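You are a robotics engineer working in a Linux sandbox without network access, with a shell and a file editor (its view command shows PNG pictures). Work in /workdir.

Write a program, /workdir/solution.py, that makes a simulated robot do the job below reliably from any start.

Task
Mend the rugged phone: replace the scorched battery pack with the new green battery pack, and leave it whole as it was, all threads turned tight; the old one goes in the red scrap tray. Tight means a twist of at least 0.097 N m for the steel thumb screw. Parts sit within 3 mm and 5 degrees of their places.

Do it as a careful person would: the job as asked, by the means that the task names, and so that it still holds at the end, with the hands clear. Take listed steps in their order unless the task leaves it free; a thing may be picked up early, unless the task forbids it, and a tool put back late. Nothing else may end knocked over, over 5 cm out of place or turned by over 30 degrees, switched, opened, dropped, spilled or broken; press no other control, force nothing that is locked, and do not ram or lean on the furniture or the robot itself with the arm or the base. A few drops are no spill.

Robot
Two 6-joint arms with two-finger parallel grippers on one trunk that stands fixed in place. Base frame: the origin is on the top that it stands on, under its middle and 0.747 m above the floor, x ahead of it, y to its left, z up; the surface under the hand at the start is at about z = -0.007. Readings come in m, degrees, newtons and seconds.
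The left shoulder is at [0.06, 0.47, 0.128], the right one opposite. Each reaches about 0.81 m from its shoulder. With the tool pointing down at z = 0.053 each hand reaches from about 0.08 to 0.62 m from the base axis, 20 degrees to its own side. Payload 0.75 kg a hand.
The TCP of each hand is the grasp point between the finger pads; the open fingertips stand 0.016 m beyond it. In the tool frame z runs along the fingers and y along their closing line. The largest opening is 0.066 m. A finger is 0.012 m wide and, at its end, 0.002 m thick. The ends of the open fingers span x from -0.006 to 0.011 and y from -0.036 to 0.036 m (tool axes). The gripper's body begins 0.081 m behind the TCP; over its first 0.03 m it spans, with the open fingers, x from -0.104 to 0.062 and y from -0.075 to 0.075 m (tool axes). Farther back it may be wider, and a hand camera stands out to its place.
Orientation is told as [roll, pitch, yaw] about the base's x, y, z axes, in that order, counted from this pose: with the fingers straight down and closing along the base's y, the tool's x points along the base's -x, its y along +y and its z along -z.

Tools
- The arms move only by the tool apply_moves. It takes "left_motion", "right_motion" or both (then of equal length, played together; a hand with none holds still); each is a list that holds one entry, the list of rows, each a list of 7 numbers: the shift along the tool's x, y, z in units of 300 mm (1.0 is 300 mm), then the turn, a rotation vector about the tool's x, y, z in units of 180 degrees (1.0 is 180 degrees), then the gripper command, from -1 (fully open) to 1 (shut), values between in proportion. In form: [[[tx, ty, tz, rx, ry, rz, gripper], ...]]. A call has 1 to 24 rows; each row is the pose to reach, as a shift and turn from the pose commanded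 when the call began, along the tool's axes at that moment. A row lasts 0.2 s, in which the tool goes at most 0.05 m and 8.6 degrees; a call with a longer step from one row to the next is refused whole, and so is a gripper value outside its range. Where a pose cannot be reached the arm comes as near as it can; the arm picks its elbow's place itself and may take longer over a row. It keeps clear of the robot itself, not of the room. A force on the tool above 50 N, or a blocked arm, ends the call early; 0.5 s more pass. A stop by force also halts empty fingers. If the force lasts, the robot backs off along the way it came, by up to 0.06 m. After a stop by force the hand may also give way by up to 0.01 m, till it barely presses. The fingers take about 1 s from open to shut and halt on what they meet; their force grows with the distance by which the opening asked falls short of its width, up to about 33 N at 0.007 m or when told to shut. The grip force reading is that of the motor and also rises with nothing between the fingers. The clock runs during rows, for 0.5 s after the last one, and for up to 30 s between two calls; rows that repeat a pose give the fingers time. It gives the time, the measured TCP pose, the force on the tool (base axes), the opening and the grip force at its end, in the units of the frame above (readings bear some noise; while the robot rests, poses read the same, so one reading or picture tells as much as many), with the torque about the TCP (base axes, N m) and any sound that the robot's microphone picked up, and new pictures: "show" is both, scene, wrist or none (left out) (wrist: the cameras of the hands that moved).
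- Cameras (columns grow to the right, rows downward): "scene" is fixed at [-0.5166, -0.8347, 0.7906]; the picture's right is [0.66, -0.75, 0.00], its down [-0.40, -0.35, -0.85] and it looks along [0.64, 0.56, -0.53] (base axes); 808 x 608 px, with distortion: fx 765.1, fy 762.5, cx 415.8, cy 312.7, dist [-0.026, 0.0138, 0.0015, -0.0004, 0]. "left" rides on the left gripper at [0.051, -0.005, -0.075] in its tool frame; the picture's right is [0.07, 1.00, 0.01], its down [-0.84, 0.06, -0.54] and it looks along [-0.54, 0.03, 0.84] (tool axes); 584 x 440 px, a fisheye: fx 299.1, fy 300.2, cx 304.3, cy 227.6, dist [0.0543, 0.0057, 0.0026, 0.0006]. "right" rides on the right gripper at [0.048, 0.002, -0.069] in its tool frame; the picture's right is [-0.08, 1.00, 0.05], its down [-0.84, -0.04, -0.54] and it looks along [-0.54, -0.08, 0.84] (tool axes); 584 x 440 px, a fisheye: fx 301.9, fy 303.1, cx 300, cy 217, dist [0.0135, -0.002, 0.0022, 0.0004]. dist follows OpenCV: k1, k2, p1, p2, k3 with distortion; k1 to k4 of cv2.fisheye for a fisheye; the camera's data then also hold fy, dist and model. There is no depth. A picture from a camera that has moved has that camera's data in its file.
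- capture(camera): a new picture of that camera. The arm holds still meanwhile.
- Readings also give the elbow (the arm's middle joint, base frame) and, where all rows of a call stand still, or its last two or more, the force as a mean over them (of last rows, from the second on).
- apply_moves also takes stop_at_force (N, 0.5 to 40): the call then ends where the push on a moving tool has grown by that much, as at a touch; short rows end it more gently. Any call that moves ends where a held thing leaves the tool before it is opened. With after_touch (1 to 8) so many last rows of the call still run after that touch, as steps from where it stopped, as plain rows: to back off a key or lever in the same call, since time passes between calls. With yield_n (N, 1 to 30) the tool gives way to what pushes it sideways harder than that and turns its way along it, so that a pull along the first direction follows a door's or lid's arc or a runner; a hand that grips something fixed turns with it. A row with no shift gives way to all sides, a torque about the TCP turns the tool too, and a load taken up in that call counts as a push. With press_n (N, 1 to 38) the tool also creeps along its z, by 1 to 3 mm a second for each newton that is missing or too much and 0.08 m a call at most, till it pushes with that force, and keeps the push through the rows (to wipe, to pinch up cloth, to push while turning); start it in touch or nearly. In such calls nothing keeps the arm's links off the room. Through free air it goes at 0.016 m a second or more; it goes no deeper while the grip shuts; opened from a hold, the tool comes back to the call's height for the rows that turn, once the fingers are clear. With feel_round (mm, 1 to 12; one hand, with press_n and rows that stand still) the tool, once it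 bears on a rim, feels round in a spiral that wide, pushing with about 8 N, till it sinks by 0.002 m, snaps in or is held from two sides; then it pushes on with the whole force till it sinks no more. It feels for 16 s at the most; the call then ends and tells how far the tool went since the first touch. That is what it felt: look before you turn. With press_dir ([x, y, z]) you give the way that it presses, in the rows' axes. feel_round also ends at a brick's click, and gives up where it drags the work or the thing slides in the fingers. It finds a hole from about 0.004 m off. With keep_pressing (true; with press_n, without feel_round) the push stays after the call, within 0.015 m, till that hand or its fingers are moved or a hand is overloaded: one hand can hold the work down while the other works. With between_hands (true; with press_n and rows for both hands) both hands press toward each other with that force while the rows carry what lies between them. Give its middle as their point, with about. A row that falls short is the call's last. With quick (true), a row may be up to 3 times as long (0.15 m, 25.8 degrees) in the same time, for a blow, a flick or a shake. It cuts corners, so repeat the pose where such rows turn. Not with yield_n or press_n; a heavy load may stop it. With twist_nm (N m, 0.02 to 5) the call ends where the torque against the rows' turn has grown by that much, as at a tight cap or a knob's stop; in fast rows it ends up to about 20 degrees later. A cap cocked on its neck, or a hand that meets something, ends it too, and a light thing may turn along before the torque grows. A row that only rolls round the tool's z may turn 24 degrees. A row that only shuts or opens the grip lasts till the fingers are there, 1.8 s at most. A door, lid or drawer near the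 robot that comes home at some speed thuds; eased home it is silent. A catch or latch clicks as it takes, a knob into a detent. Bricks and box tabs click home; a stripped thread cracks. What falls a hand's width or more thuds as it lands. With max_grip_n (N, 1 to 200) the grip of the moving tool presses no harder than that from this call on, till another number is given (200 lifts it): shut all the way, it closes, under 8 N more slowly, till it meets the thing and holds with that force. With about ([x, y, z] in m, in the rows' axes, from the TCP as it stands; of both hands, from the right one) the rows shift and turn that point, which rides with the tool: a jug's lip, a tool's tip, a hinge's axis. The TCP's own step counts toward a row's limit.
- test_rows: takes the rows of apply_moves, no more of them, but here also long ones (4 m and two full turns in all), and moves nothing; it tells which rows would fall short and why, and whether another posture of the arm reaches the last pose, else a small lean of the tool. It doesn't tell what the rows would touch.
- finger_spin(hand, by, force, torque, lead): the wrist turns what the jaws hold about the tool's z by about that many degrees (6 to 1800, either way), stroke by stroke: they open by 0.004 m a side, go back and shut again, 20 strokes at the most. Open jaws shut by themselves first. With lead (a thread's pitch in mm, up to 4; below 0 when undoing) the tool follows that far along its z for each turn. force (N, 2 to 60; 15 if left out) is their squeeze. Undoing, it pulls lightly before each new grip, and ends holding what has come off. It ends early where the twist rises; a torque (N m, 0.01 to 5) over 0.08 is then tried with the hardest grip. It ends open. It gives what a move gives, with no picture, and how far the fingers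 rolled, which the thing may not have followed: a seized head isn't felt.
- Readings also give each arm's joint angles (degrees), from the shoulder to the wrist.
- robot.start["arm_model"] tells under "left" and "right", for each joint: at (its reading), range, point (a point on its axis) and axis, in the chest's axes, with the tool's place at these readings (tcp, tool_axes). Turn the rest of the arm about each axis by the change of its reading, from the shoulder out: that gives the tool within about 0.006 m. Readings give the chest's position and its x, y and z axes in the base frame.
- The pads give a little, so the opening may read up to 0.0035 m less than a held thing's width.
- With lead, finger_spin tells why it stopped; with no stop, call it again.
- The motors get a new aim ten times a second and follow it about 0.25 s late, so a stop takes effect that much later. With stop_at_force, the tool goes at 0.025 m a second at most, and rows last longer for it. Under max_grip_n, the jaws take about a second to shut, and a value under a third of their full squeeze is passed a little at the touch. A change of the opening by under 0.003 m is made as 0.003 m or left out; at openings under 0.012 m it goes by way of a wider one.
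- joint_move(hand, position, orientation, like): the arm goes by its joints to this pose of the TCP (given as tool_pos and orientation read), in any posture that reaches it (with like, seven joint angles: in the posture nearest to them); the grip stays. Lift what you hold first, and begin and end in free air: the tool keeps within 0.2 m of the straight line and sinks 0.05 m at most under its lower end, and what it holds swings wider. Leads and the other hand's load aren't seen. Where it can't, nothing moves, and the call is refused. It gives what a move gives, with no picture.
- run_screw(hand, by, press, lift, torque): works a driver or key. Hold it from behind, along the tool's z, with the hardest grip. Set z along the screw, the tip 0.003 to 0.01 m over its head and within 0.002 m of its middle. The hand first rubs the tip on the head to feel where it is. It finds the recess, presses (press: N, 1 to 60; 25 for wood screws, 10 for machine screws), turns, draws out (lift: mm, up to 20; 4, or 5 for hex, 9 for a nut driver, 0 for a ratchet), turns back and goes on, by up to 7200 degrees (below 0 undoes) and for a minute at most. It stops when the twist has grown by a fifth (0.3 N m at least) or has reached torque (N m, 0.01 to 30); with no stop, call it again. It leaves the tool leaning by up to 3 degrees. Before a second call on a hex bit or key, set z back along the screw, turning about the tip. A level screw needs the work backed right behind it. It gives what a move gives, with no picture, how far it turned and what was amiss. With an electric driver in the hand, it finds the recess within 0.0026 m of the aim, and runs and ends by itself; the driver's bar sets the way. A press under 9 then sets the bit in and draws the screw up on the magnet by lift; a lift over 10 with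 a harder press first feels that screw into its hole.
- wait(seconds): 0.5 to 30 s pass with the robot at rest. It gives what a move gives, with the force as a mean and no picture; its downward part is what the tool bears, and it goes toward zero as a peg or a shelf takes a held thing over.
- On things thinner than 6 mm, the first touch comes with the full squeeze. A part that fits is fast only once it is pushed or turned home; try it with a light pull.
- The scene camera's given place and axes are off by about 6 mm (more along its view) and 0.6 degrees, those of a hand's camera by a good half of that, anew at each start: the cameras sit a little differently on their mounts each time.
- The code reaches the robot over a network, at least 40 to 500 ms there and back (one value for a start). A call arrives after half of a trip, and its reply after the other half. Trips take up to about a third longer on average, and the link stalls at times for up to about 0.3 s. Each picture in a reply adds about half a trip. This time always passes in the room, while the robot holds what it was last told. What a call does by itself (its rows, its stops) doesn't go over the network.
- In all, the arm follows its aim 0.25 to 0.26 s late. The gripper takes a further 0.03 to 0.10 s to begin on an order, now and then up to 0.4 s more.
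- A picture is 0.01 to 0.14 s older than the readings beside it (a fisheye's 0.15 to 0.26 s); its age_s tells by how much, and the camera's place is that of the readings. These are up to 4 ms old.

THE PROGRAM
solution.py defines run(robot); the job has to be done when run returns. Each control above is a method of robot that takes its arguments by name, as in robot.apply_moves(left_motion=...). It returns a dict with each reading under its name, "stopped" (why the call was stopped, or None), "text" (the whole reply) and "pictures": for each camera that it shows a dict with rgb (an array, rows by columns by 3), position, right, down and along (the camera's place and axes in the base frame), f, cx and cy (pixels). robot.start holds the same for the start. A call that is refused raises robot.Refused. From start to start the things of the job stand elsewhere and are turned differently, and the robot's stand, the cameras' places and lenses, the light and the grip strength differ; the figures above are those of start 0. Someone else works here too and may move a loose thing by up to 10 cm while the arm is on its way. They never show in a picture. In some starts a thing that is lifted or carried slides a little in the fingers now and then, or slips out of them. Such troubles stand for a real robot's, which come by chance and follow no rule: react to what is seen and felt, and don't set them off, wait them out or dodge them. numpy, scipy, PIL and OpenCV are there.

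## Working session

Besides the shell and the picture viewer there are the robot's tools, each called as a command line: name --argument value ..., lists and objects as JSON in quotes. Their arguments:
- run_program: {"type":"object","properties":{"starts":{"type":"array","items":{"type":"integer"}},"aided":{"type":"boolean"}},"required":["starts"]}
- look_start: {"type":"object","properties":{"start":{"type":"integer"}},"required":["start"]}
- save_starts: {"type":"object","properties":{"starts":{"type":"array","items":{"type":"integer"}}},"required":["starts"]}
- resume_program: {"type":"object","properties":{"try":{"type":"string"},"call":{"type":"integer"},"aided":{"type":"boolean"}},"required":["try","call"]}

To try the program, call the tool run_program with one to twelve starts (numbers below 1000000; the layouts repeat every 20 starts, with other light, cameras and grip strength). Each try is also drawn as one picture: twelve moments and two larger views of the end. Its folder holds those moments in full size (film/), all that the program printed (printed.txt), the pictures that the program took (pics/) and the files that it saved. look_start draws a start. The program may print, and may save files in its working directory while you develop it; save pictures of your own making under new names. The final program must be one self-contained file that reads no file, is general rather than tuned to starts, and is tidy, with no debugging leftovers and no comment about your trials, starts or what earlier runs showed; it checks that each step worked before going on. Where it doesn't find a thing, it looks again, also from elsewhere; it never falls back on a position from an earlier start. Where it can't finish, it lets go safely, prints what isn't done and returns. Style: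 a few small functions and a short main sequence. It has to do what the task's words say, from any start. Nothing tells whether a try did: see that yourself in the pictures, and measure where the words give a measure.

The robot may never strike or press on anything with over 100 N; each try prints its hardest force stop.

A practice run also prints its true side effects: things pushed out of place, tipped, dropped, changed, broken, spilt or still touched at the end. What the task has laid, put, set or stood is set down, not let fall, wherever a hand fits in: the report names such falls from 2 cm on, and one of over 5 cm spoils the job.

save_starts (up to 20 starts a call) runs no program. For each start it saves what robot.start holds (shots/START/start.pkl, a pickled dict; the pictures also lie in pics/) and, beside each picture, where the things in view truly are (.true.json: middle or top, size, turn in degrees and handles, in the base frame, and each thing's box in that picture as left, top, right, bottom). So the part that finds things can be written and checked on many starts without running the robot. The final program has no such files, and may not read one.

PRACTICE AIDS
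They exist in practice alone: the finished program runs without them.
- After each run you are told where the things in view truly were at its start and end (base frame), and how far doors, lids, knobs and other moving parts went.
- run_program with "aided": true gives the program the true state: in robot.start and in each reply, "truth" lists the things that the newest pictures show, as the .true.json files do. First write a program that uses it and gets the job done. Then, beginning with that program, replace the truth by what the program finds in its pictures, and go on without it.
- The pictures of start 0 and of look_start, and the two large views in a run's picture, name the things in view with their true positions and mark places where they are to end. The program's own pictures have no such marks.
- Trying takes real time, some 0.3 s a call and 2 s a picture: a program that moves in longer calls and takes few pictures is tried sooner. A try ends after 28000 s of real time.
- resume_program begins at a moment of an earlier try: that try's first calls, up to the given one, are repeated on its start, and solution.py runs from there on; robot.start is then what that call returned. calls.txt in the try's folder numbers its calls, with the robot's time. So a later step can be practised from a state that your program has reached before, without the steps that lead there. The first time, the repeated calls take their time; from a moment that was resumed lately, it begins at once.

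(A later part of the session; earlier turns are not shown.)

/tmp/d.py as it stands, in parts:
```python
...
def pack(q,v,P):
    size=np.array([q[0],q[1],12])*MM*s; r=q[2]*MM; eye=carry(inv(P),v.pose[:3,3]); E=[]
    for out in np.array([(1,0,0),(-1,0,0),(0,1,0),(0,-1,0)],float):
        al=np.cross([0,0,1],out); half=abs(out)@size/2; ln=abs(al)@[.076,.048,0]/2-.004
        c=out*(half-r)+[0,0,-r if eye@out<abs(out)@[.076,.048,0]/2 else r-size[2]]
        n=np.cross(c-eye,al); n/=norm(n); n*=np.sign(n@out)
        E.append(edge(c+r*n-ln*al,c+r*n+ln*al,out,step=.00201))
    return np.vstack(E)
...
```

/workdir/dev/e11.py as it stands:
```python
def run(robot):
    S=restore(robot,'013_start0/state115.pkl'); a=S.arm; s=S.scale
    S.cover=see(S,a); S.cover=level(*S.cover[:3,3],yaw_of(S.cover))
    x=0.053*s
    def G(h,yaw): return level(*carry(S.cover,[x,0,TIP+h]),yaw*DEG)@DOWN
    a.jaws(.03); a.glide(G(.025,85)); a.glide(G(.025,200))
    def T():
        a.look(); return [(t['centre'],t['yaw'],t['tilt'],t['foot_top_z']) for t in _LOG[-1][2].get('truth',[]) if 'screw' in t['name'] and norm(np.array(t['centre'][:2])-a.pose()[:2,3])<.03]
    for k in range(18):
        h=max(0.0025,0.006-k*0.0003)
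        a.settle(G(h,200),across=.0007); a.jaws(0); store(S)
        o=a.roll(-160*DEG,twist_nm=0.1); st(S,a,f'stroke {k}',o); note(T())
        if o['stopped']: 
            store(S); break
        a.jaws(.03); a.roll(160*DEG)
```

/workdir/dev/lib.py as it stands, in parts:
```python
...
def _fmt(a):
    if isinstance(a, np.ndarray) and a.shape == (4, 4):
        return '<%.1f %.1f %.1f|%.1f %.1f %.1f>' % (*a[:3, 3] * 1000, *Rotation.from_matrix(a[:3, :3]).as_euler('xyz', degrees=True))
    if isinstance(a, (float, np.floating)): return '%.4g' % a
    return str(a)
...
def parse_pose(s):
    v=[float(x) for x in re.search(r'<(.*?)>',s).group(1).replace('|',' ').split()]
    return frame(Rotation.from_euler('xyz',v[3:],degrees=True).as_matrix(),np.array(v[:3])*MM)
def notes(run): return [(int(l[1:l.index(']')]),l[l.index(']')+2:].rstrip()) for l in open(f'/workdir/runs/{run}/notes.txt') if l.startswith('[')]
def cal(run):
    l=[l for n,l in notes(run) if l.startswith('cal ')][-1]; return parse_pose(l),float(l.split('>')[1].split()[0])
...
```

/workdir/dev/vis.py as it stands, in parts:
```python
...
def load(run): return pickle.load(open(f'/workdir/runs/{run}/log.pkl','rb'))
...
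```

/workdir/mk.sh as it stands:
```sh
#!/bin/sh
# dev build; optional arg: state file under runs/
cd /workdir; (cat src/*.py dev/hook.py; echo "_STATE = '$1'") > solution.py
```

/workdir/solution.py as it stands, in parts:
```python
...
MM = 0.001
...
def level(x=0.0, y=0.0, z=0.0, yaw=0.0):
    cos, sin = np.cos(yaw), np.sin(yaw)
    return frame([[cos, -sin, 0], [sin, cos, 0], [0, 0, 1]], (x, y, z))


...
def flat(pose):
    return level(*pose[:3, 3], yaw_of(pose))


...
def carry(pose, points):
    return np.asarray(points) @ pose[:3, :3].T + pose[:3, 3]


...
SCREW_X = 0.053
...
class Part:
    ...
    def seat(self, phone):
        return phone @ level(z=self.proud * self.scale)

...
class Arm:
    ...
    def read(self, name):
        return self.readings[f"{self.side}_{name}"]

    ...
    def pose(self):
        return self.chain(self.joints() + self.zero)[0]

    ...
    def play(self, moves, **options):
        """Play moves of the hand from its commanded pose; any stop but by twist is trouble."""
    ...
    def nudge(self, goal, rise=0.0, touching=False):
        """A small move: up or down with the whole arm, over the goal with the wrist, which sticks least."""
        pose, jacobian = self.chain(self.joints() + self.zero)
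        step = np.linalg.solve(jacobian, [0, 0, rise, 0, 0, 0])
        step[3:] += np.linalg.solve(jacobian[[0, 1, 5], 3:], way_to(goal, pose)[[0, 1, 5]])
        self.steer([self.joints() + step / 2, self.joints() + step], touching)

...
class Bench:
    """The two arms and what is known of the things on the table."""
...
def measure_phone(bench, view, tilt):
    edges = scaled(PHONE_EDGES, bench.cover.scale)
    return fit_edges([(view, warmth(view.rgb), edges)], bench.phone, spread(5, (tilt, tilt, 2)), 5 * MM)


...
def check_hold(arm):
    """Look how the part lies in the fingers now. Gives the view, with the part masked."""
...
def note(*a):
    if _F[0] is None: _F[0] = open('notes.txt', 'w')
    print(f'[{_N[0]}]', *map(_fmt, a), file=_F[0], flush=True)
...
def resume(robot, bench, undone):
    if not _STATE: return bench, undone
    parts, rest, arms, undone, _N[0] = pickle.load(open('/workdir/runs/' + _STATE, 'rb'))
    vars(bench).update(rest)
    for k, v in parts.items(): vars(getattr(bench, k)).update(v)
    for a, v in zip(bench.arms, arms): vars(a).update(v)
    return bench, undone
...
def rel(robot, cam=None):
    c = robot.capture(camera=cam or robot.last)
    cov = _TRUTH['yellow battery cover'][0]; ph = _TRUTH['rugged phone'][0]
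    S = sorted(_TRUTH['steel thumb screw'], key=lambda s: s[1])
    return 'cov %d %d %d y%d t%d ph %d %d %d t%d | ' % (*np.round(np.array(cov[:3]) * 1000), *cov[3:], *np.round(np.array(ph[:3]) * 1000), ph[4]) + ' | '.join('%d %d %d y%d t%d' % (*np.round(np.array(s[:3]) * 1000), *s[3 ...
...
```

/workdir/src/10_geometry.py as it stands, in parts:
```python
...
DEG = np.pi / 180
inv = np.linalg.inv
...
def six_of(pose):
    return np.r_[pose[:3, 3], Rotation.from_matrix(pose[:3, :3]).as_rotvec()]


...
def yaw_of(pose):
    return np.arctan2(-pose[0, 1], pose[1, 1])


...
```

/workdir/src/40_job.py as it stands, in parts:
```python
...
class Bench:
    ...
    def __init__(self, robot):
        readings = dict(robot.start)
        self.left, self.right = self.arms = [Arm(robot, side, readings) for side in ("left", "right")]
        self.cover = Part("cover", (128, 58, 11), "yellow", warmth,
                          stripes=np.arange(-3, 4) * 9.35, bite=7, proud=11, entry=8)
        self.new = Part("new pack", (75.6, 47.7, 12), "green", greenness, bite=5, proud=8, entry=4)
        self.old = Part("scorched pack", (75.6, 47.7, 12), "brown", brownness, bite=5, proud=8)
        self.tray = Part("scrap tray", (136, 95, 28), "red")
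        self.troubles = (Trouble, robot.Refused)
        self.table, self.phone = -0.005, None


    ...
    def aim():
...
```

```bash
cd /workdir && for s in 209 200; do echo == $s; tail -22 runs/039_start$s/notes.txt | grep -v "see \|TRUE end\|tray\|new green" | cut -c1-150; done; grep -h " R .* E [RL] " runs/039_*/notes.txt | awk '$15>=8 || $11>=9 || $11<=-9 || $13>=5 || $13<=-5' | cut -d' ' -f3,5-21 | awk '$16<7.4'
```

```text
== 209
[1300] grasp <-0.1 -0.3 0.5|0.1 0.3 0.0>
[1302] hold <1.2 0.1 7.4|-0.3 0.7 -179.6>
[1305] hold <1.2 0.1 7.4|-0.4 0.7 -179.6>
[1305] lift 0.007799 [0.28 0.45]
[1307]    TRUE picked yellow battery cover [(0.358, 0.06, 0.034, -84.0, 0)]
[1307]    TRUE picked steel thumb screw [(0.352, 0.11, 0.037, 28.0, 0), (0.363, 0.012, 0.036, -165.0, 0)]
[1308] hold <1.3 0.1 7.3|-0.4 0.8 -179.6>
[1312] R 10 E c 8.4
[1314] hold <1.2 -0.0 7.5|-0.6 0.5 -179.4>
[1319] hold <1.3 0.1 7.3|-0.3 0.8 -179.6>
[1321] hold <1.1 0.2 7.7|-0.1 0.3 -179.8>
[1330]    TRUE released yellow battery cover [(0.358, 0.059, 0.023, -83.0, 0)]
[1330]    TRUE released steel thumb screw [(0.217, 0.099, 0.005, 69.0, 90), (0.364, 0.01, 0.03, -165.0, 0)]
[1331] R 10 E R off 2.5 after 0.0 dyaw 0 pre -1 tilt 0 mid 11.2 left 6.7 drift 1.7 F 0
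[1331] R 10 E L off 3.9 after 136.3 dyaw 44 pre -4 tilt 90 mid 11.2 left 6.7 drift 1.7 F 0
== 200
[1023]   lower <-0.4 -0.8 9.0|-0.2 -0.1 0.0> [1.2, 0.0, 2.5]
[1024]   lower <0.3 -0.7 5.0|-0.2 -0.1 0.2> [1.2, 0.0, 2.4]
[1025]   lower <-0.1 0.7 -0.2|0.2 0.0 -0.1> [2.0, -1.0, 2.0]
[1026] grasp <-0.5 0.7 0.1|0.2 0.0 -0.2>
[1028] hold <0.5 -0.1 7.3|-0.4 -0.2 0.0>
[1030] hold <0.5 -0.1 7.3|-0.4 -0.3 0.0>
[1030] lift 0.007089 [0.35 0.18]
[1032]    TRUE picked yellow battery cover [(0.325, -0.174, 0.032, -95.0, 0)]
[1032]    TRUE picked steel thumb screw [(0.331, -0.122, 0.035, 97.0, 0), (0.322, -0.225, 0.034, 121.0, 0)]
[1033] hold <0.5 -0.1 7.2|-0.4 -0.3 0.0>
[1037] hold <0.5 -0.1 7.3|-0.4 -0.2 -0.0>
[1046]    TRUE released yellow battery cover [(0.325, -0.174, 0.02, -94.0, 0)]
[1046]    TRUE released steel thumb screw [(0.256, -0.045, 0.005, 109.0, 180), (0.322, -0.225, 0.027, 58.0, 0)]
[1046]    TRUE released rugged phone [(0.327, -0.162, 0.008, -95.0, 0)]
[1047] R 8 E R off 1.9 after 1.0 dyaw 0 pre -64 tilt 0 mid 8.3 left 6.2 drift 2.9 F 0
[1047] R 8 E L off 1.9 after 108.2 dyaw -165 pre 177 tilt 180 mid 8.3 left 6.2 drift 2.9 F 0
2 L off 2.2 after 1.0 dyaw 0 pre 5 tilt 0 mid 10.1 left 5.6 drift 0.1
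10 R off 0.7 after 1.0 dyaw 0 pre 6 tilt 0 mid 9.4 left 4.8 drift 1.1
10 L off 2.9 after 1.0 dyaw 0 pre 8 tilt 0 mid 9.4 left 4.8 drift 1.1
0 L off 0.9 after 1.0 dyaw 0 pre -6 tilt 0 mid 10.8 left 5.9 drift 0.2
2 L off 1.3 after 0.0 dyaw 0 pre 6 tilt 0 mid 9.4 left 5.2 drift 1.3
4 R off 0.9 after 1.0 dyaw 0 pre 18 tilt 0 mid 7.8 left 5.9 drift 0.3
7 L off 2.2 after 1.4 dyaw 0 pre 8 tilt 0 mid 8.9 left 5.6 drift 1.3
11 R off 0.7 after 0.0 dyaw 0 pre 10 tilt 0 mid 9.5 left 5.3 drift 0.3
14 L off 1.4 after 1.4 dyaw 0 pre 17 tilt 0 mid 10.6 left 5.5 drift 0.5
4 L off 1.3 after 0.0 dyaw 12 pre 0 tilt 0 mid 9.3 left 7.2 drift 0.2
8 R off 1.9 after 1.0 dyaw 0 pre -64 tilt 0 mid 8.3 left 6.2 drift 2.9
8 L off 1.9 after 108.2 dyaw -165 pre 177 tilt 180 mid 8.3 left 6.2 drift 2.9
2 L off 1.0 after 1.0 dyaw -13 pre 0 tilt 0 mid 11.4 left 6.2 drift 0.2
5 R off 2.2 after 1.4 dyaw 9 pre 0 tilt 0 mid 11.0 left 6.1 drift 0.7
15 R off 1.1 after 1.0 dyaw 0 pre 13 tilt 0 mid 8.5 left 6.4 drift 0.1
1 L off 2.1 after 1.0 dyaw 0 pre 6 tilt 0 mid 8.8 left 3.6 drift 0.3
3 L off 1.7 after 1.4 dyaw 0 pre 9 tilt 0 mid 8.6 left 5.9 drift 1.7
6 L off 1.3 after 3.0 dyaw 4 pre 0 tilt 12 mid 10.1 left 7.0 drift 0.4
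7 R off 1.5 after 0.0 dyaw 0 pre 5 tilt 0 mid 10.0 left 5.8 drift 0.6
10 L off 3.9 after 136.3 dyaw 44 pre -4 tilt 90 mid 11.2 left 6.7 drift 1.7
0 L off 1.5 after 1.0 dyaw 15 pre 0 tilt 0 mid 10.0 left 5.8 drift 0.7
9 L off 0.8 after 1.0 dyaw -13 pre 0 tilt 0 mid 8.2 left 7.0 drift 0.8
5 R off 1.6 after 3.2 dyaw 2 pre 0 tilt 12 mid 10.8 left 5.9 drift 1.4
5 L off 0.6 after 2.2 dyaw 18 pre 0 tilt 12 mid 10.8 left 5.9 drift 1.4
9 L off 2.9 after 1.0 dyaw -16 pre 0 tilt 0 mid 10.4 left 7.2 drift 0.3
13 R off 0.6 after 1.0 dyaw 0 pre -16 tilt 0 mid 10.1 left 3.4 drift 0.6
2 L off 1.8 after 0.0 dyaw 0 pre 7 tilt 0 mid 9.8 left 5.5 drift 0.5
3 R off 1.9 after 1.4 dyaw 0 pre -6 tilt 0 mid 10.8 left 5.2 drift 0.5
3 L off 1.5 after 0.0 dyaw 0 pre -47 tilt 0 mid 10.8 left 5.2 drift 0.5
6 L off 1.6 after 1.4 dyaw 1 pre -7 tilt 0 mid 10.0 left 6.4 drift 0.6
7 L off 0.4 after 0.0 dyaw 0 pre 6 tilt 0 mid 11.4 left 4.3 drift 0.6
8 L off 0.3 after 0.0 dyaw 0 pre -9 tilt 0 mid 12.1 left 5.6 drift 3.0
10 R off 0.3 after 1.0 dyaw 0 pre -5 tilt 0 mid 8.8 left 6.1 drift 1.6
12 R off 0.6 after 1.0 dyaw 0 pre 19 tilt 0 mid 9.5 left 6.8 drift 1.0
14 R off 1.3 after 1.0 dyaw 0 pre 9 tilt 0 mid 8.5 left 5.0 drift 0.7
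```

```bash
cd /workdir && cp dev/x.py dev/x_loop.py && cat > dev/x.py <<'E'


def _run(robot):
    bench = Bench(robot); bench, _ = resume(robot, bench, [])
    arm = bench.right; arm.opening = 0; robot.last = 'right'
    cover = arm.load = bench.cover; arm.hold = level(z=7.6 * MM)
    goal = flat(arm.pose() @ level(0.2*MM, -0.6*MM, -12.1*MM)) @ level(-0.6 * MM, 0.3 * MM)
    def show():
        view = check_hold(arm)
        phone, _ = measure_phone(bench, view, 3)
        ends = [(-SCREW_X * cover.scale, 0, 0), (SCREW_X * cover.scale, 0, 0)]
        note('R cov', (carry(cover.pose, ends) - carry(cover.seat(bench.phone), ends))[:, 2] / MM, 'ph', (carry(phone, ends) - carry(bench.phone, ends))[:, 2] / MM, arm.read('contact_force')[2], rel(robot))
    show()
    arm.nudge(goal, -3 * MM, True); show()
    for k in range(14):
        arm.nudge(goal, -0.7 * MM, True); show()
        if (arm.pose() - goal)[2, 3] < MM: break
E
./mk.sh 031_start206/state385.pkl; cat dev/x.py >> solution.py
```

```text
(no output)
```

resume_program --try "031_start206" --call 427 --aided true

```text
start 206: the program ran to its end; ended at 752 s after 49 calls; force stops 0; side effects: mend cover is still touched; picture: runs/040_start206/film.png
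truly, at the start (base frame, m): new green battery pack middle [0.101, 0.222, 0.005], turned 63.0 degrees; yellow battery cover middle [0.299, -0.01, 0.027], turned -84.0 degrees; steel thumb screw middle [0.293, 0.046, 0.032], turned 139.0 degrees; steel thumb screw middle [0.305, -0.066, 0.031], turned -5.0 degrees; red scrap tray top [0.294, -0.252, 0.002], turned -71.0 degrees; rugged phone middle [0.298, 0.003, 0.014], turned -84.0 degrees; red scrap tray middle [0.294, -0.252, 0.012], turned -71.0 degrees; leaflet middle [0.521, -0.068, 0.124], turned -77.0 degrees
truly, at the end (base frame, m): new green battery pack middle [0.3, -0.011, 0.024], turned -84.0 degrees; yellow battery cover middle [0.301, -0.01, 0.041], turned -84.0 degrees; steel thumb screw middle [0.294, 0.045, 0.044], turned 26.0 degrees; steel thumb screw middle [0.308, -0.067, 0.043], turned -124.0 degrees; scorched battery pack middle [0.295, -0.252, 0.008], turned -70.0 degrees; red scrap tray top [0.294, -0.252, 0.002], turned -71.0 degrees; rugged phone middle [0.298, 0.002, 0.014], turned -84.0 degrees; leaflet middle [0.521, -0.068, 0.124], turned -77.0 degrees; screenless blue phone middle [0.241, 0.522, 0.022], turned -46.0 degrees; red scrap tray middle [0.294, -0.252, 0.012], turned -71.0 degrees; ribbed parts rest middle [0.275, 0.555, 0.008], turned -46.0 degrees; new white screen middle [0.306, 0.585, 0.019], turned -46.0 degrees; red press pad middle [0.075, 0.677, 0.003], turned -122.0 degrees
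```

```bash
cd /workdir && grep " R " runs/040_start206/notes.txt | cut -c8-190
```

```text
 cov [12.28 12.1 ] ph [-3.54 -1.41] -5.5 cov 299 -11 39 y-84 t0 ph 298 2 14 t0 | 306 -68 43 y-124 t0 | 292 44 42 y26 t0
 cov [10.45 10.41] ph [-3.28 -0.94] -0.7 cov 299 -12 38 y-84 t0 ph 298 2 14 t0 | 306 -69 41 y-124 t0 | 293 43 40 y26 t0
 cov [13.3  13.57] ph [-0.34  0.17] -2.1 cov 300 -11 40 y-84 t0 ph 298 2 14 t0 | 307 -68 43 y-124 t0 | 294 44 44 y26 t0
 cov [13.34 13.55] ph [-0.4   0.15] -3.5 cov 300 -11 40 y-84 t0 ph 298 2 14 t0 | 307 -68 43 y-124 t0 | 294 44 44 y26 t0
 cov [13.34 13.55] ph [-0.4   0.14] -3.4 cov 300 -11 40 y-84 t0 ph 298 2 14 t0 | 307 -68 43 y-124 t0 | 294 44 44 y26 t0
 cov [13.37 13.55] ph [-0.4   0.14] -3 cov 300 -11 40 y-84 t0 ph 298 2 14 t0 | 307 -68 43 y-124 t0 | 294 44 44 y26 t0
 cov [13.36 13.55] ph [-0.4   0.13] -3 cov 300 -11 41 y-84 t0 ph 298 2 14 t0 | 307 -68 43 y-124 t0 | 294 44 44 y26 t0
 cov [12.91 13.39] ph [-0.02 -0.01] -2.4 cov 301 -12 41 y-84 t0 ph 298 2 14 t0 | 307 -69 43 y-124 t0 | 294 43 43 y26 t0
 cov [13.03 13.49] ph [-0.01 -0.01] -2.9 cov 301 -12 41 y-84 t0 ph 298 2 14 t0 | 307 -69 43 y-124 t0 | 294 43 43 y26 t0
 cov [12.86 14.17] ph [-0.32 -0.11] -2.3 cov 301 -10 41 y-84 t1 ph 298 2 14 t0 | 308 -67 43 y-124 t1 | 294 45 44 y26 t1
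 cov [13.05 14.34] ph [-1.3  -2.53] -2.2 cov 301 -10 41 y-84 t1 ph 298 2 14 t0 | 308 -67 43 y-124 t1 | 294 45 44 y26 t1
 cov [12.98 14.34] ph [-1.29 -2.56] -2.5 cov 301 -10 41 y-84 t1 ph 298 2 14 t0 | 308 -67 43 y-124 t1 | 294 45 44 y26 t1
 cov [13.   14.33] ph [-1.27 -2.46] -1.2 cov 301 -10 41 y-84 t1 ph 298 2 14 t0 | 308 -67 43 y-124 t1 | 294 45 44 y26 t1
 cov [13.02 14.33] ph [-1.18 -2.47] -1.7 cov 301 -10 41 y-84 t1 ph 298 2 14 t0 | 308 -67 43 y-124 t1 | 294 45 44 y26 t1
 cov [13.02 14.33] ph [-1.51 -2.64] -1.8 cov 301 -10 41 y-84 t1 ph 298 2 14 t0 | 308 -67 43 y-124 t1 | 294 45 44 y26 t1
 cov [13.02 14.33] ph [-1.39 -2.63] -2.9 cov 301 -10 41 y-84 t1 ph 298 2 14 t0 | 308 -67 43 y-124 t1 | 294 45 44 y26 t1
```

```bash
cd /workdir && python - <<'E'
s=open('dev/x.py').read()
s=s.replace("arm.nudge(goal, -0.7 * MM, True); show()","arm.play([level(z=-0.4 * MM), level(z=-0.8 * MM)]); show()").replace("range(14)","range(18)").replace("measure_phone(bench, view, 3)","measure_phone(bench, view, 1)")
open('dev/x.py','w').write(s)
E
./mk.sh 031_start206/state385.pkl; cat dev/x.py >> solution.py
```

```text
(no output)
```

resume_program --try "031_start206" --call 427 --aided true

```text
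start 206: the program ran to its end; ended at 756 s after 61 calls; force stops 0; side effects: mend cover is still touched; picture: runs/041_start206/film.png
truly, at the start (base frame, m): new green battery pack middle [0.101, 0.222, 0.005], turned 63.0 degrees; yellow battery cover middle [0.299, -0.01, 0.027], turned -84.0 degrees; steel thumb screw middle [0.293, 0.046, 0.032], turned 139.0 degrees; steel thumb screw middle [0.305, -0.066, 0.031], turned -5.0 degrees; red scrap tray top [0.294, -0.252, 0.002], turned -71.0 degrees; rugged phone middle [0.298, 0.003, 0.014], turned -84.0 degrees; red scrap tray middle [0.294, -0.252, 0.012], turned -71.0 degrees; leaflet middle [0.521, -0.068, 0.124], turned -77.0 degrees
truly, at the end (base frame, m): yellow battery cover middle [0.3, -0.011, 0.031], turned -84.0 degrees; steel thumb screw middle [0.293, 0.046, 0.034], turned 24.0 degrees; steel thumb screw middle [0.305, -0.066, 0.034], turned -132.0 degrees; scorched battery pack middle [0.295, -0.252, 0.008], turned -70.0 degrees; red scrap tray top [0.294, -0.252, 0.002], turned -71.0 degrees; rugged phone middle [0.298, 0.003, 0.014], turned -84.0 degrees; leaflet middle [0.521, -0.068, 0.124], turned -77.0 degrees; red scrap tray middle [0.294, -0.252, 0.012], turned -71.0 degrees; screenless blue phone middle [0.241, 0.522, 0.022], turned -46.0 degrees; ribbed parts rest middle [0.275, 0.555, 0.008], turned -46.0 degrees; new white screen middle [0.306, 0.585, 0.019], turned -46.0 degrees; red press pad middle [0.075, 0.677, 0.003], turned -122.0 degrees
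```

```bash
cd /workdir && grep " R " runs/041_start206/notes.txt | cut -c8-190
```

```text
 cov [12.28 12.09] ph [-2.67 -2.35] -5.5 cov 299 -11 39 y-84 t0 ph 298 2 14 t0 | 306 -68 43 y-124 t0 | 292 44 42 y26 t0
 cov [10.62 10.32] ph [-1.03 -0.73] -0.7 cov 299 -11 37 y-84 t0 ph 298 2 14 t0 | 305 -68 41 y-124 t0 | 292 44 40 y26 t0
 cov [9.49 9.57] ph [-0.32 -0.11] -1.6 cov 299 -12 37 y-84 t0 ph 298 2 14 t0 | 305 -69 40 y-124 t0 | 292 44 39 y26 t0
 cov [9.22 9.43] ph [-0.21  0.38] -0.3 cov 300 -12 37 y-84 t0 ph 298 2 14 t0 | 306 -69 40 y-124 t0 | 293 43 39 y26 t0
 cov [8.65 9.21] ph [-0.42  0.54] -1.3 cov 300 -11 36 y-84 t0 ph 298 2 14 t0 | 306 -68 39 y-124 t0 | 293 44 39 y26 t0
 cov [8.65 9.22] ph [-0.36  0.61] -1.3 cov 300 -11 36 y-84 t0 ph 298 2 14 t0 | 306 -68 39 y-124 t0 | 293 44 39 y26 t0
 cov [8.58 9.3 ] ph [-0.32  0.54] -0.4 cov 300 -11 36 y-84 t0 ph 298 2 14 t0 | 306 -68 39 y-124 t0 | 293 44 39 y26 t0
 cov [8.31 9.02] ph [-0.24  0.54] -0.2 cov 300 -11 36 y-84 t0 ph 298 2 14 t0 | 307 -68 39 y-124 t0 | 293 44 39 y26 t0
 cov [7.59 8.33] ph [-0.28  0.39] -0.6 cov 300 -11 35 y-84 t0 ph 298 2 14 t0 | 306 -68 38 y-124 t0 | 293 44 38 y26 t0
 cov [7.6  8.33] ph [-0.22  0.45] -1.4 cov 300 -11 35 y-84 t0 ph 298 2 14 t0 | 306 -68 38 y-124 t0 | 293 44 38 y26 t0
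 cov [7.39 8.32] ph [-0.28  0.44] -0.7 cov 300 -11 35 y-84 t0 ph 298 2 14 t0 | 307 -68 38 y-124 t0 | 294 44 38 y26 t0
 cov [6.4 7.5] ph [-0.39  0.28] 0 cov 300 -11 34 y-84 t0 ph 298 2 14 t0 | 307 -68 37 y-124 t0 | 294 44 37 y26 t0
 cov [5.75 6.79] ph [-0.53  0.05] -0.7 cov 300 -11 34 y-84 t0 ph 298 2 14 t0 | 307 -68 36 y-124 t0 | 293 44 37 y26 t0
 cov [4.98 6.82] ph [-0.35  0.35] -0.3 cov 300 -11 33 y-84 t1 ph 297 3 14 t0 | 305 -66 35 y-132 t1 | 293 44 37 y26 t1
 cov [4.68 6.71] ph [-0.45  0.33] -0.8 cov 300 -11 33 y-84 t1 ph 297 3 14 t0 | 305 -66 35 y-132 t1 | 293 44 37 y26 t1
 cov [3.97 6.01] ph [-0.    0.51] -0.8 cov 300 -11 32 y-84 t1 ph 297 3 14 t0 | 305 -66 35 y-132 t0 | 293 44 36 y26 t1
 cov [3.67 5.72] ph [-0.23  0.44] -0.4 cov 300 -11 32 y-84 t1 ph 297 3 14 t0 | 305 -66 34 y-132 t0 | 293 44 36 y26 t1
 cov [3.65 4.65] ph [-0.47  0.25] 0.9 cov 300 -10 31 y-84 t1 ph 298 2 14 t0 | 305 -66 34 y-132 t0 | 295 43 35 y25 t1
 cov [3.24 4.26] ph [-0.4   0.47] -1.1 cov 300 -11 31 y-84 t0 ph 298 3 14 t0 | 305 -66 34 y-132 t0 | 293 46 34 y24 t0
 cov [3.15 4.14] ph [-0.37  0.36] 1 cov 300 -11 31 y-84 t0 ph 298 3 14 t0 | 305 -66 34 y-132 t0 | 293 46 34 y24 t0
```

```bash
cd /workdir && cat > /tmp/a.py <<'E'
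exec(open('/workdir/dev/lib.py').read())
Z=[];C=[];T=[];ST=[]
for run in [d[5:] for p in ('028','031') for d in sorted(glob.glob(f'runs/{p}*'))]:
    N=notes(run); _,sc=cal(run); seq=[]; phase=''
    for k,(n,l) in enumerate(N):
        if l.startswith('==='): phase=l
        if l.startswith('  lower'): seq.append(parse_pose(l)[2,3]/MM); continue
        if seq and any(x[1].startswith(('grasp','stroke')) for x in N[k:k+3]):
            Z.append(seq[-1]); ST+=[(np.clip(a,1.5,4.5),a-b) for a,b in zip(seq,seq[1:])]
        if seq and 'cover on' in phase:
            a=[x[1] for x in N[k:k+3] if x[1].startswith('aim')]
            pre=[x[1] for x in N[:k] if x[1].startswith('aim')][-1:]
            if a: print(run,'%.2f'%sc,pre[0][4:-6],np.round(np.array(seq)/sc,1),a[0][4:])
        seq=[]
print(len(Z),np.percentile(Z,[1,3,10,25,50,90,99]))
ST=np.array(ST)
for a,b in((1.4,1.6),(1.6,2.5),(2.5,4.4),(4.4,4.6)):
    m=(ST[:,0]>a)&(ST[:,0]<=b); print(a,m.sum(),np.percentile(ST[m,1]-ST[m,0],[3,10,50,90,97]))
E
python /tmp/a.py
```

```text
028_start1 1.04 <-0.0 -0.4 11.3|0.7 0.1 0.0>  [5.7 2.1 0.2] <0.0 0.7 0.5|0.9 0.3 -0.3> 0.7413
028_start10 1.08 <-0.3 0.2 13.0|0.3 0.3 0.1>  [7.7 5.7 5.3] <2.0 -0.6 6.2|0.3 3.5 0.0> 0.8177
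028_start10 1.08 <0.5 -0.1 13.0|0.2 -0.1 -0.1>  [8.1 3.3 0.5] <0.3 0.0 0.3|0.2 0.6 -0.1> 0.6493
028_start12 1.04 <0.1 -0.6 10.2|0.7 0.6 -0.2>  [4.6 1.9 1.3 0.8] <-0.1 0.4 0.1|0.4 -0.2 0.0> 0.6066
028_start14 0.96 <-0.1 -0.2 11.4|-0.3 0.1 -0.2>  [9.9 3.4 2.8 0.8 0.3] <0.7 -0.4 0.5|-0.2 0.5 0.1> 0.6092
028_start15 0.94 <0.3 -0.1 13.6|0.2 0.1 0.0>  [10.5  8.4  8. ] <-1.2 -0.8 7.6|-0.1 -0.7 0.1> 0.903
028_start15 0.94 <0.1 0.1 12.2|-0.4 -1.0 0.1>  [8.5 2.1 1.6 1.6 1.6 1.5 0.4] <-1.0 -0.6 0.9|-0.8 -0.6 0.1> 0.6641
028_start16 0.97 <0.5 -0.1 11.5|0.1 -0.1 0.2>  [7.8 2.8 0.1] <-0.1 -0.1 0.0|-0.1 0.0 -0.0> 0.707
028_start17 0.94 <0.5 0.6 11.6|-0.8 -0.1 -0.1>  [7.8 5.2 0.6] <1.3 -0.5 0.7|-0.7 -0.1 0.0> 0.7084
028_start18 1.03 <0.6 -0.5 12.0|-0.1 -0.0 -0.1>  [8.3 8.2] <-1.1 -0.4 8.7|-0.3 0.2 -0.0> 0.9259
028_start18 1.03 <0.0 0.6 12.8|-0.6 0.1 0.2>  [8.9 7.7 4.7] <1.3 -0.8 5.8|-0.7 -3.7 0.2> 0.5091
028_start18 1.03 <0.2 -0.0 12.8|-0.5 -0.2 0.1>  [8.  4.  1.7 0.3] <0.8 0.6 0.3|-0.2 0.1 0.2> 0.7267
028_start19 1.08 <0.1 -0.0 13.2|0.4 -0.3 0.0>  [9.4 8.9] <-1.1 -1.0 8.9|0.7 0.1 -0.2> 0.8717
028_start19 1.08 <0.1 -0.1 13.8|-0.7 -0.8 0.3> [7.7 2.7 0.9 0.9] <-0.6 -0.3 0.7|-0.2 -0.5 -0.2> 0.5188
028_start4 0.96 <-0.3 0.1 11.1|-0.4 -0.0 -0.4>  [7.3 3.2 0.2] <0.4 -0.2 0.3|-0.2 0.3 0.0> 0.7138
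031_start200 0.98 <0.2 0.4 12.1|0.3 -0.1 0.5>  [7.4 2.7 0.3] <-0.2 -0.4 0.3|0.1 0.1 -0.2> 0.6398
031_start203 0.98 <0.1 -0.7 12.6|0.3 -0.0 0.1>  [8.5 3.5 0.8 0.5] <0.7 -0.4 -0.0|0.3 0.2 -0.1> 0.644
031_start204 0.96 <0.3 -0.2 11.2|-0.1 0.4 -0.0>  [6.7 2.9 0.4] <0.2 0.6 0.2|0.1 0.4 -0.2> 0.674
031_start206 1.07 <-0.2 0.6 12.1|-0.1 0.3 0.1>  [9.9 5.  1.8 0.5] <0.8 -0.0 0.7|-0.6 0.1 -0.3> 0.6395
031_start208 0.97 <0.0 -0.1 12.4|0.3 -0.4 -0.0>  [10.3  8.8] <-1.5 -1.8 8.5|0.4 -0.6 -0.1> 0.897
031_start208 0.97 <-0.2 -0.6 11.7|-0.1 -0.3 0.1>  [5.3 2.  1.9 1.4 0.7] <-1.3 0.2 0.8|0.1 -1.0 0.1> 0.6793
031_start209 0.95 <-0.4 0.4 11.5|-0.3 -0.0 0.0>  [8.8 8.7 8.7] <-1.8 -1.9 8.5|0.2 -0.8 -0.3> 0.9325
031_start209 0.95 <0.0 0.5 13.0|-0.5 -0.5 -0.2>  [9.5 4.6 1.4 1.3 1.1 1.1] <-1.0 -0.2 0.7|-0.5 -0.6 0.3> 0.5798
031_start213 1.02 <0.6 0.1 12.5|-0.4 0.2 0.4>  [8.  2.  0.7] <0.4 -0.1 1.3|-0.2 1.1 0.1> 0.7443
031_start215 0.94 <-0.4 -0.4 10.6|-0.6 0.2 0.3>  [9.1 8.7] <-1.7 -1.4 8.3|-0.5 -0.1 0.1> 0.9323
031_start215 0.94 <0.5 -0.4 12.5|0.5 -0.3 0.1>  [9.4 8. ] <-1.8 -0.3 7.8|0.2 -0.1 0.1> 0.8988
031_start215 0.94 <0.8 -1.2 14.5|0.6 -0.1 0.3>  [9.2 7.4] <-1.2 -1.1 6.8|0.9 0.0 0.1> 0.7753
031_start215 0.94 <0.2 -0.1 11.5|-0.2 -0.3 0.2>  [9.  8.3 8.3] <-1.2 -1.1 7.0|0.3 -0.2 0.3> 0.7563
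031_start215 0.94 <0.5 0.4 12.7|-1.2 0.3 0.1>  [10.5  8.8  8.6] <-0.7 -0.9 8.2|-1.1 -0.1 -0.1> 0.7915
031_start215 0.94 <0.3 0.1 12.0|0.1 -0.8 0.3>  [8.3 7.9 7.8] <-2.6 -3.2 7.4|1.0 -0.4 0.3> 0.8424
031_start215 0.94 <-0.5 0.0 12.7|-0.2 0.3 0.0>  [10.1  4.9  1.5  1.5  1.1  0.6] <0.2 -0.7 0.1|-0.0 0.1 0.1> 0.7097
031_start216 0.97 <0.7 -0.3 12.7|0.1 0.3 0.0>  [9.5 4.1 1.1 0.6] <1.3 -0.0 -0.0|0.1 0.4 0.1> 0.6542
031_start219 1.07 <0.3 -0.0 12.3|0.1 0.5 0.3>  [6.5 3.  0.4] <-0.0 0.2 0.4|0.1 -0.2 0.0> 0.7254
209 [-2.392 -2.076 -1.02  -0.6   -0.1    0.6    0.8  ]
1.4 46 [-1.565 -1.15  -0.2    0.6    2.125]
1.6 57 [-1.632 -0.88   0.1    1.04   1.332]
2.5 89 [-2.036 -0.9    0.     0.92   1.908]
4.4 320 [-1.7   -1.1   -0.1    1.     1.886]
```

```bash
cd /workdir && cat > /tmp/a.py <<'E'
exec(open('/workdir/dev/lib.py').read())
for run in [d[5:] for p in ('018','022','028','031') for d in sorted(glob.glob(f'runs/{p}*'))]:
    N=notes(run); _,sc=cal(run); seq=[]; phase=''; pack=None; out=[]
    for k,(n,l) in enumerate(N):
        if l.startswith('==='): phase=l
        if l.startswith('seated?') and 'new pack' in phase: pack=parse_pose(l)
        if l.startswith('  lower'): seq.append(1); continue
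        if seq and 'cover on' in phase:
            a=[x[1] for x in N[k:k+3] if x[1].startswith('aim')]
            if a:
                p=parse_pose(a[0]); d=six_of(inv(flat(pack))@flat(p))
                out.append(('CAUGHT' if p[2,3]>4*MM else 'in')+' %.1f %.1f %.1f'%(d[0]/MM,d[1]/MM,d[5]/DEG))
        seq=[]
    if pack is not None: print(run[1:].replace('_start',':'),'pack %.1f %.1f %.1f'%(pack[0,3]/MM,pack[1,3]/MM,yaw_of(pack)/DEG),'|',' | '.join(out))
E
python /tmp/a.py
```

```text
18:0 pack -1.1 0.5 0.0 | CAUGHT 3.2 -2.7 -0.2 | in 1.2 -0.4 -0.4
18:13 pack -0.7 0.3 -0.1 | in 1.2 -0.9 0.1
18:2 pack -1.3 0.2 -0.0 | in 1.9 -0.4 0.0
18:3 pack -0.6 -0.1 0.1 | in 0.7 -0.7 -0.4
18:8 pack 0.7 -0.4 -0.1 | in -1.9 0.3 0.2
18:9 pack 1.5 0.5 -0.1 | in -3.2 -0.6 0.1
22:11 pack -0.9 -0.6 0.0 | in 1.1 0.6 0.0
22:4 pack -0.6 -0.2 0.2 | in 1.3 -0.1 -0.4
22:5 pack -0.5 -0.3 -0.4 | in 1.3 -0.4 0.1
22:6 pack -0.6 -0.2 -0.1 | in 1.0 -0.3 0.3 | in 1.9 -0.7 -0.0
22:7 pack -1.0 0.4 -0.2 | CAUGHT 2.3 -1.3 -0.2 | in 0.7 -0.4 0.2
22:8 pack 1.0 0.3 -0.3 | CAUGHT -2.3 -1.5 0.3 | CAUGHT -2.4 -1.7 0.2 | in -1.9 -0.0 0.5
22:9 pack 1.4 0.2 -0.1 | in -1.2 -0.3 0.2
28:1 pack -0.4 0.3 0.1 | in 0.4 0.4 -0.4
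28:10 pack -1.5 0.0 0.0 | CAUGHT 3.5 -0.6 -0.0 | in 1.8 -0.0 -0.1
28:12 pack 1.0 0.5 -0.3 | in -1.1 -0.1 0.3
28:14 pack -1.8 -0.3 -0.4 | in 2.5 -0.1 0.5
28:15 pack 1.6 -0.3 -0.1 | CAUGHT -2.8 -0.5 0.2 | in -2.6 -0.3 0.2
28:16 pack -0.6 -0.3 0.2 | in 0.5 0.2 -0.2
28:17 pack -1.5 -0.4 -0.0 | in 2.8 -0.1 0.0
28:18 pack -1.0 -0.2 0.0 | CAUGHT -0.1 -0.2 0.0 | CAUGHT 2.3 -0.6 0.2 | in 1.8 0.8 0.2
28:19 pack 1.7 0.6 -0.1 | CAUGHT -2.8 -1.6 -0.1 | in -2.3 -0.9 -0.1
28:4 pack -0.5 -0.3 -0.1 | in 0.9 0.1 0.1
31:200 pack -0.7 0.1 -0.1 | in 0.5 -0.5 -0.1
31:203 pack -0.7 -0.1 -0.0 | in 1.4 -0.3 -0.1
31:204 pack -0.8 0.2 -0.2 | in 1.0 0.4 -0.0
31:206 pack -1.2 -0.3 -0.1 | in 2.0 0.3 -0.2
31:208 pack 1.6 0.3 -0.0 | CAUGHT -3.1 -2.1 -0.1 | in -2.9 -0.1 0.1
31:209 pack 0.8 0.3 -0.1 | CAUGHT -2.6 -2.2 -0.2 | in -1.8 -0.5 0.4
31:213 pack -0.5 -0.3 0.1 | in 0.9 0.2 0.0
31:215 pack 1.2 0.4 0.1 | CAUGHT -2.9 -1.8 0.0 | CAUGHT -3.0 -0.7 0.0 | CAUGHT -2.4 -1.5 0.0 | CAUGHT -2.4 -1.5 0.2 | CAUGHT -1.9 -1.3 -0.2 | CAUGHT -3.8 -3.6 0.2 | in -1.0 -1.1 0.0
31:216 pack -0.5 0.1 0.0 | in 1.8 -0.1 0.1
31:219 pack 0.9 -0.2 -0.1 | in -0.9 0.4 0.1
```

```bash
cd /workdir && cat > /tmp/a.py <<'E'
exec(open('/workdir/dev/lib.py').read())
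import ast,json
R=[]
for run in [d[5:] for p in ('018','022','028','031') for d in sorted(glob.glob(f'runs/{p}*'))]:
    N=notes(run); _,sc=cal(run); phase=''; pack=None; T={}; aim=None
    for k,(n,l) in enumerate(N):
        if l.startswith('==='):
            if 'new pack' in phase: break
            phase=l
        if 'TRUE' in l:
            for key in ('new green','rugged phone'):
                if key in l: T[key]=ast.literal_eval(l[l.index('[('):])[0]
        if l.startswith('seated?') and 'new pack' in phase: pack=parse_pose(l)
        if l.startswith('aim'): aim=parse_pose(l)
        if l.startswith('hold'): hold=parse_pose(l)
    if pack is None: continue
    ph,pk=T['rugged phone'],T['new green']
    d=carry(inv(level(*ph[:3],(ph[3]+180)*DEG)),pk[:3])/MM+[12*sc,0,0]
    R.append([*d[:2],*pack[:2,3]/MM,*aim[:3,3]/MM,abs(yaw_of(hold))>1])
R=np.array(R); np.set_printoptions(precision=2)
for m in (R[:,2]<0,R[:,2]>0): print(m.sum(),R[m].mean(0),R[m].std(0))
for m in (R[:,7]==0,R[:,7]==1): print(m.sum(),R[m].mean(0),R[m].std(0))
print(np.corrcoef(R.T)[:2])
E
python /tmp/a.py
```

```text
22 [-0.08 -0.05 -0.86 -0.07 -0.14 -0.04  0.25  0.27] [0.53 0.51 0.38 0.29 0.37 0.31 0.57 0.45]
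11 [0.38 0.13 1.22 0.2  0.31 0.25 0.18 0.55] [0.68 0.56 0.34 0.33 0.33 0.4  0.54 0.5 ]
21 [ 0.08 -0.06 -0.27 -0.   -0.02  0.01  0.14  0.  ] [0.67 0.58 0.92 0.3  0.38 0.35 0.52 0.  ]
12 [0.06 0.13 0.   0.07 0.07 0.13 0.38 1.  ] [0.54 0.41 1.22 0.37 0.46 0.38 0.61 0.  ]
[[ 1.    0.1   0.5   0.12  0.65  0.38 -0.34 -0.02]
 [ 0.1   1.    0.14  0.62  0.13  0.48  0.1   0.17]]
```

```bash
cd /workdir && cat > /tmp/a.py <<'E'
import glob,pickle,numpy as np
D=[]
for d in sorted(glob.glob('runs/039_*')):
    _,log=pickle.load(open(d+'/log.pkl','rb')); prev=None
    for n,kw,o in log:
        if n!='apply_moves': continue
        s='left' if 'left_motion' in kw else 'right'
        if prev and prev[s+'_gripper_force']>15 and .05<prev[s+'_finger_gap']<.063 and kw[s+'_motion'][0][0][6]<0:
            D.append(np.subtract(o[s+'_tool_pos'],prev[s+'_tool_pos'])*1000)
        prev=o
D=np.array(D); print(len(D)); print(np.percentile(D,[0,3,10,50,90,100],axis=0).round(1))
E
python /tmp/a.py
```

```text
113
[[-1.8 -2.1 -2.7]
 [-1.4 -1.4 -2.2]
 [-0.8 -0.7 -1.6]
 [ 0.  -0.1 -0.3]
 [ 0.6  0.7  1.4]
 [ 1.3  1.6  3.2]]
```

```bash
cd /workdir && cat > /tmp/a.py <<'E'
import glob,pickle,numpy as np
np.set_printoptions(suppress=True,linewidth=200)
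D=[];E=[]
for d in sorted(glob.glob('runs/039_*')):
    _,log=pickle.load(open(d+'/log.pkl','rb')); prev=None
    for n,kw,o in log:
        if n!='apply_moves': continue
        s='left' if 'left_motion' in kw else 'right'
        rows=np.array(kw[s+'_motion'][0])
        if prev and not rows[:,:6].any():
            r=[*np.subtract(o[s+'_tool_pos'],prev[s+'_tool_pos'])*1000,prev[s+'_contact_force'][2],o[s+'_contact_force'][2]]
            (D if prev[s+'_gripper_force']>15 and .05<prev[s+'_finger_gap']<.063 and rows[0][6]<0 else E).append(r+[prev[s+'_finger_gap'],o[s+'_finger_gap']])
        prev=o
for name,X in (('release',np.array(D)),('free air',np.array([e for e in E if e[5]>.025 and e[6]>.061]))):
    print(name)
    for a,b in ((-20,-2),(-2,-1),(-1,0),(0,1),(1,2),(2,3),(3,30)):
        m=(X[:,3]>=a)&(X[:,3]<b)
        if m.any(): print(a,b,m.sum(),np.percentile(X[m,2],[0,10,50,90,100]).round(1),X[m,4].mean().round(1))
E
python /tmp/a.py
```

```text
release
-20 -2 15 [0.5 0.5 2.  3.  3.2] -3.5
-2 -1 2 [-0.5 -0.5 -0.3 -0.1  0. ] 0.9
-1 0 2 [-1.8 -1.6 -0.9 -0.2  0. ] 0.5
0 1 33 [-1.1 -1.  -0.1  0.   0.3] 1.1
1 2 39 [-2.6 -1.5 -0.7  0.   0.1] 1.4
2 3 16 [-2.3 -1.8 -0.7  0.   0.1] 1.5
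3 30 6 [-2.7 -2.3 -1.7 -1.1 -0.7] 2.1
free air
-20 -2 461 [-0.1  0.   0.4  2.   3.9] -3.1
-2 -1 19 [0.  0.  0.  0.2 0.7] -2.2
-1 0 29 [-0.1  0.   0.   0.   0. ] -0.4
0 1 39 [-1.1  0.   0.   0.   0.8] 0.5
1 2 77 [-0.2  0.   0.   0.   0.2] 1.8
2 3 92 [-1.2 -0.3  0.   0.   0.2] 2.3
3 30 18 [-0.6 -0.2  0.   0.   0. ] 2.7
```

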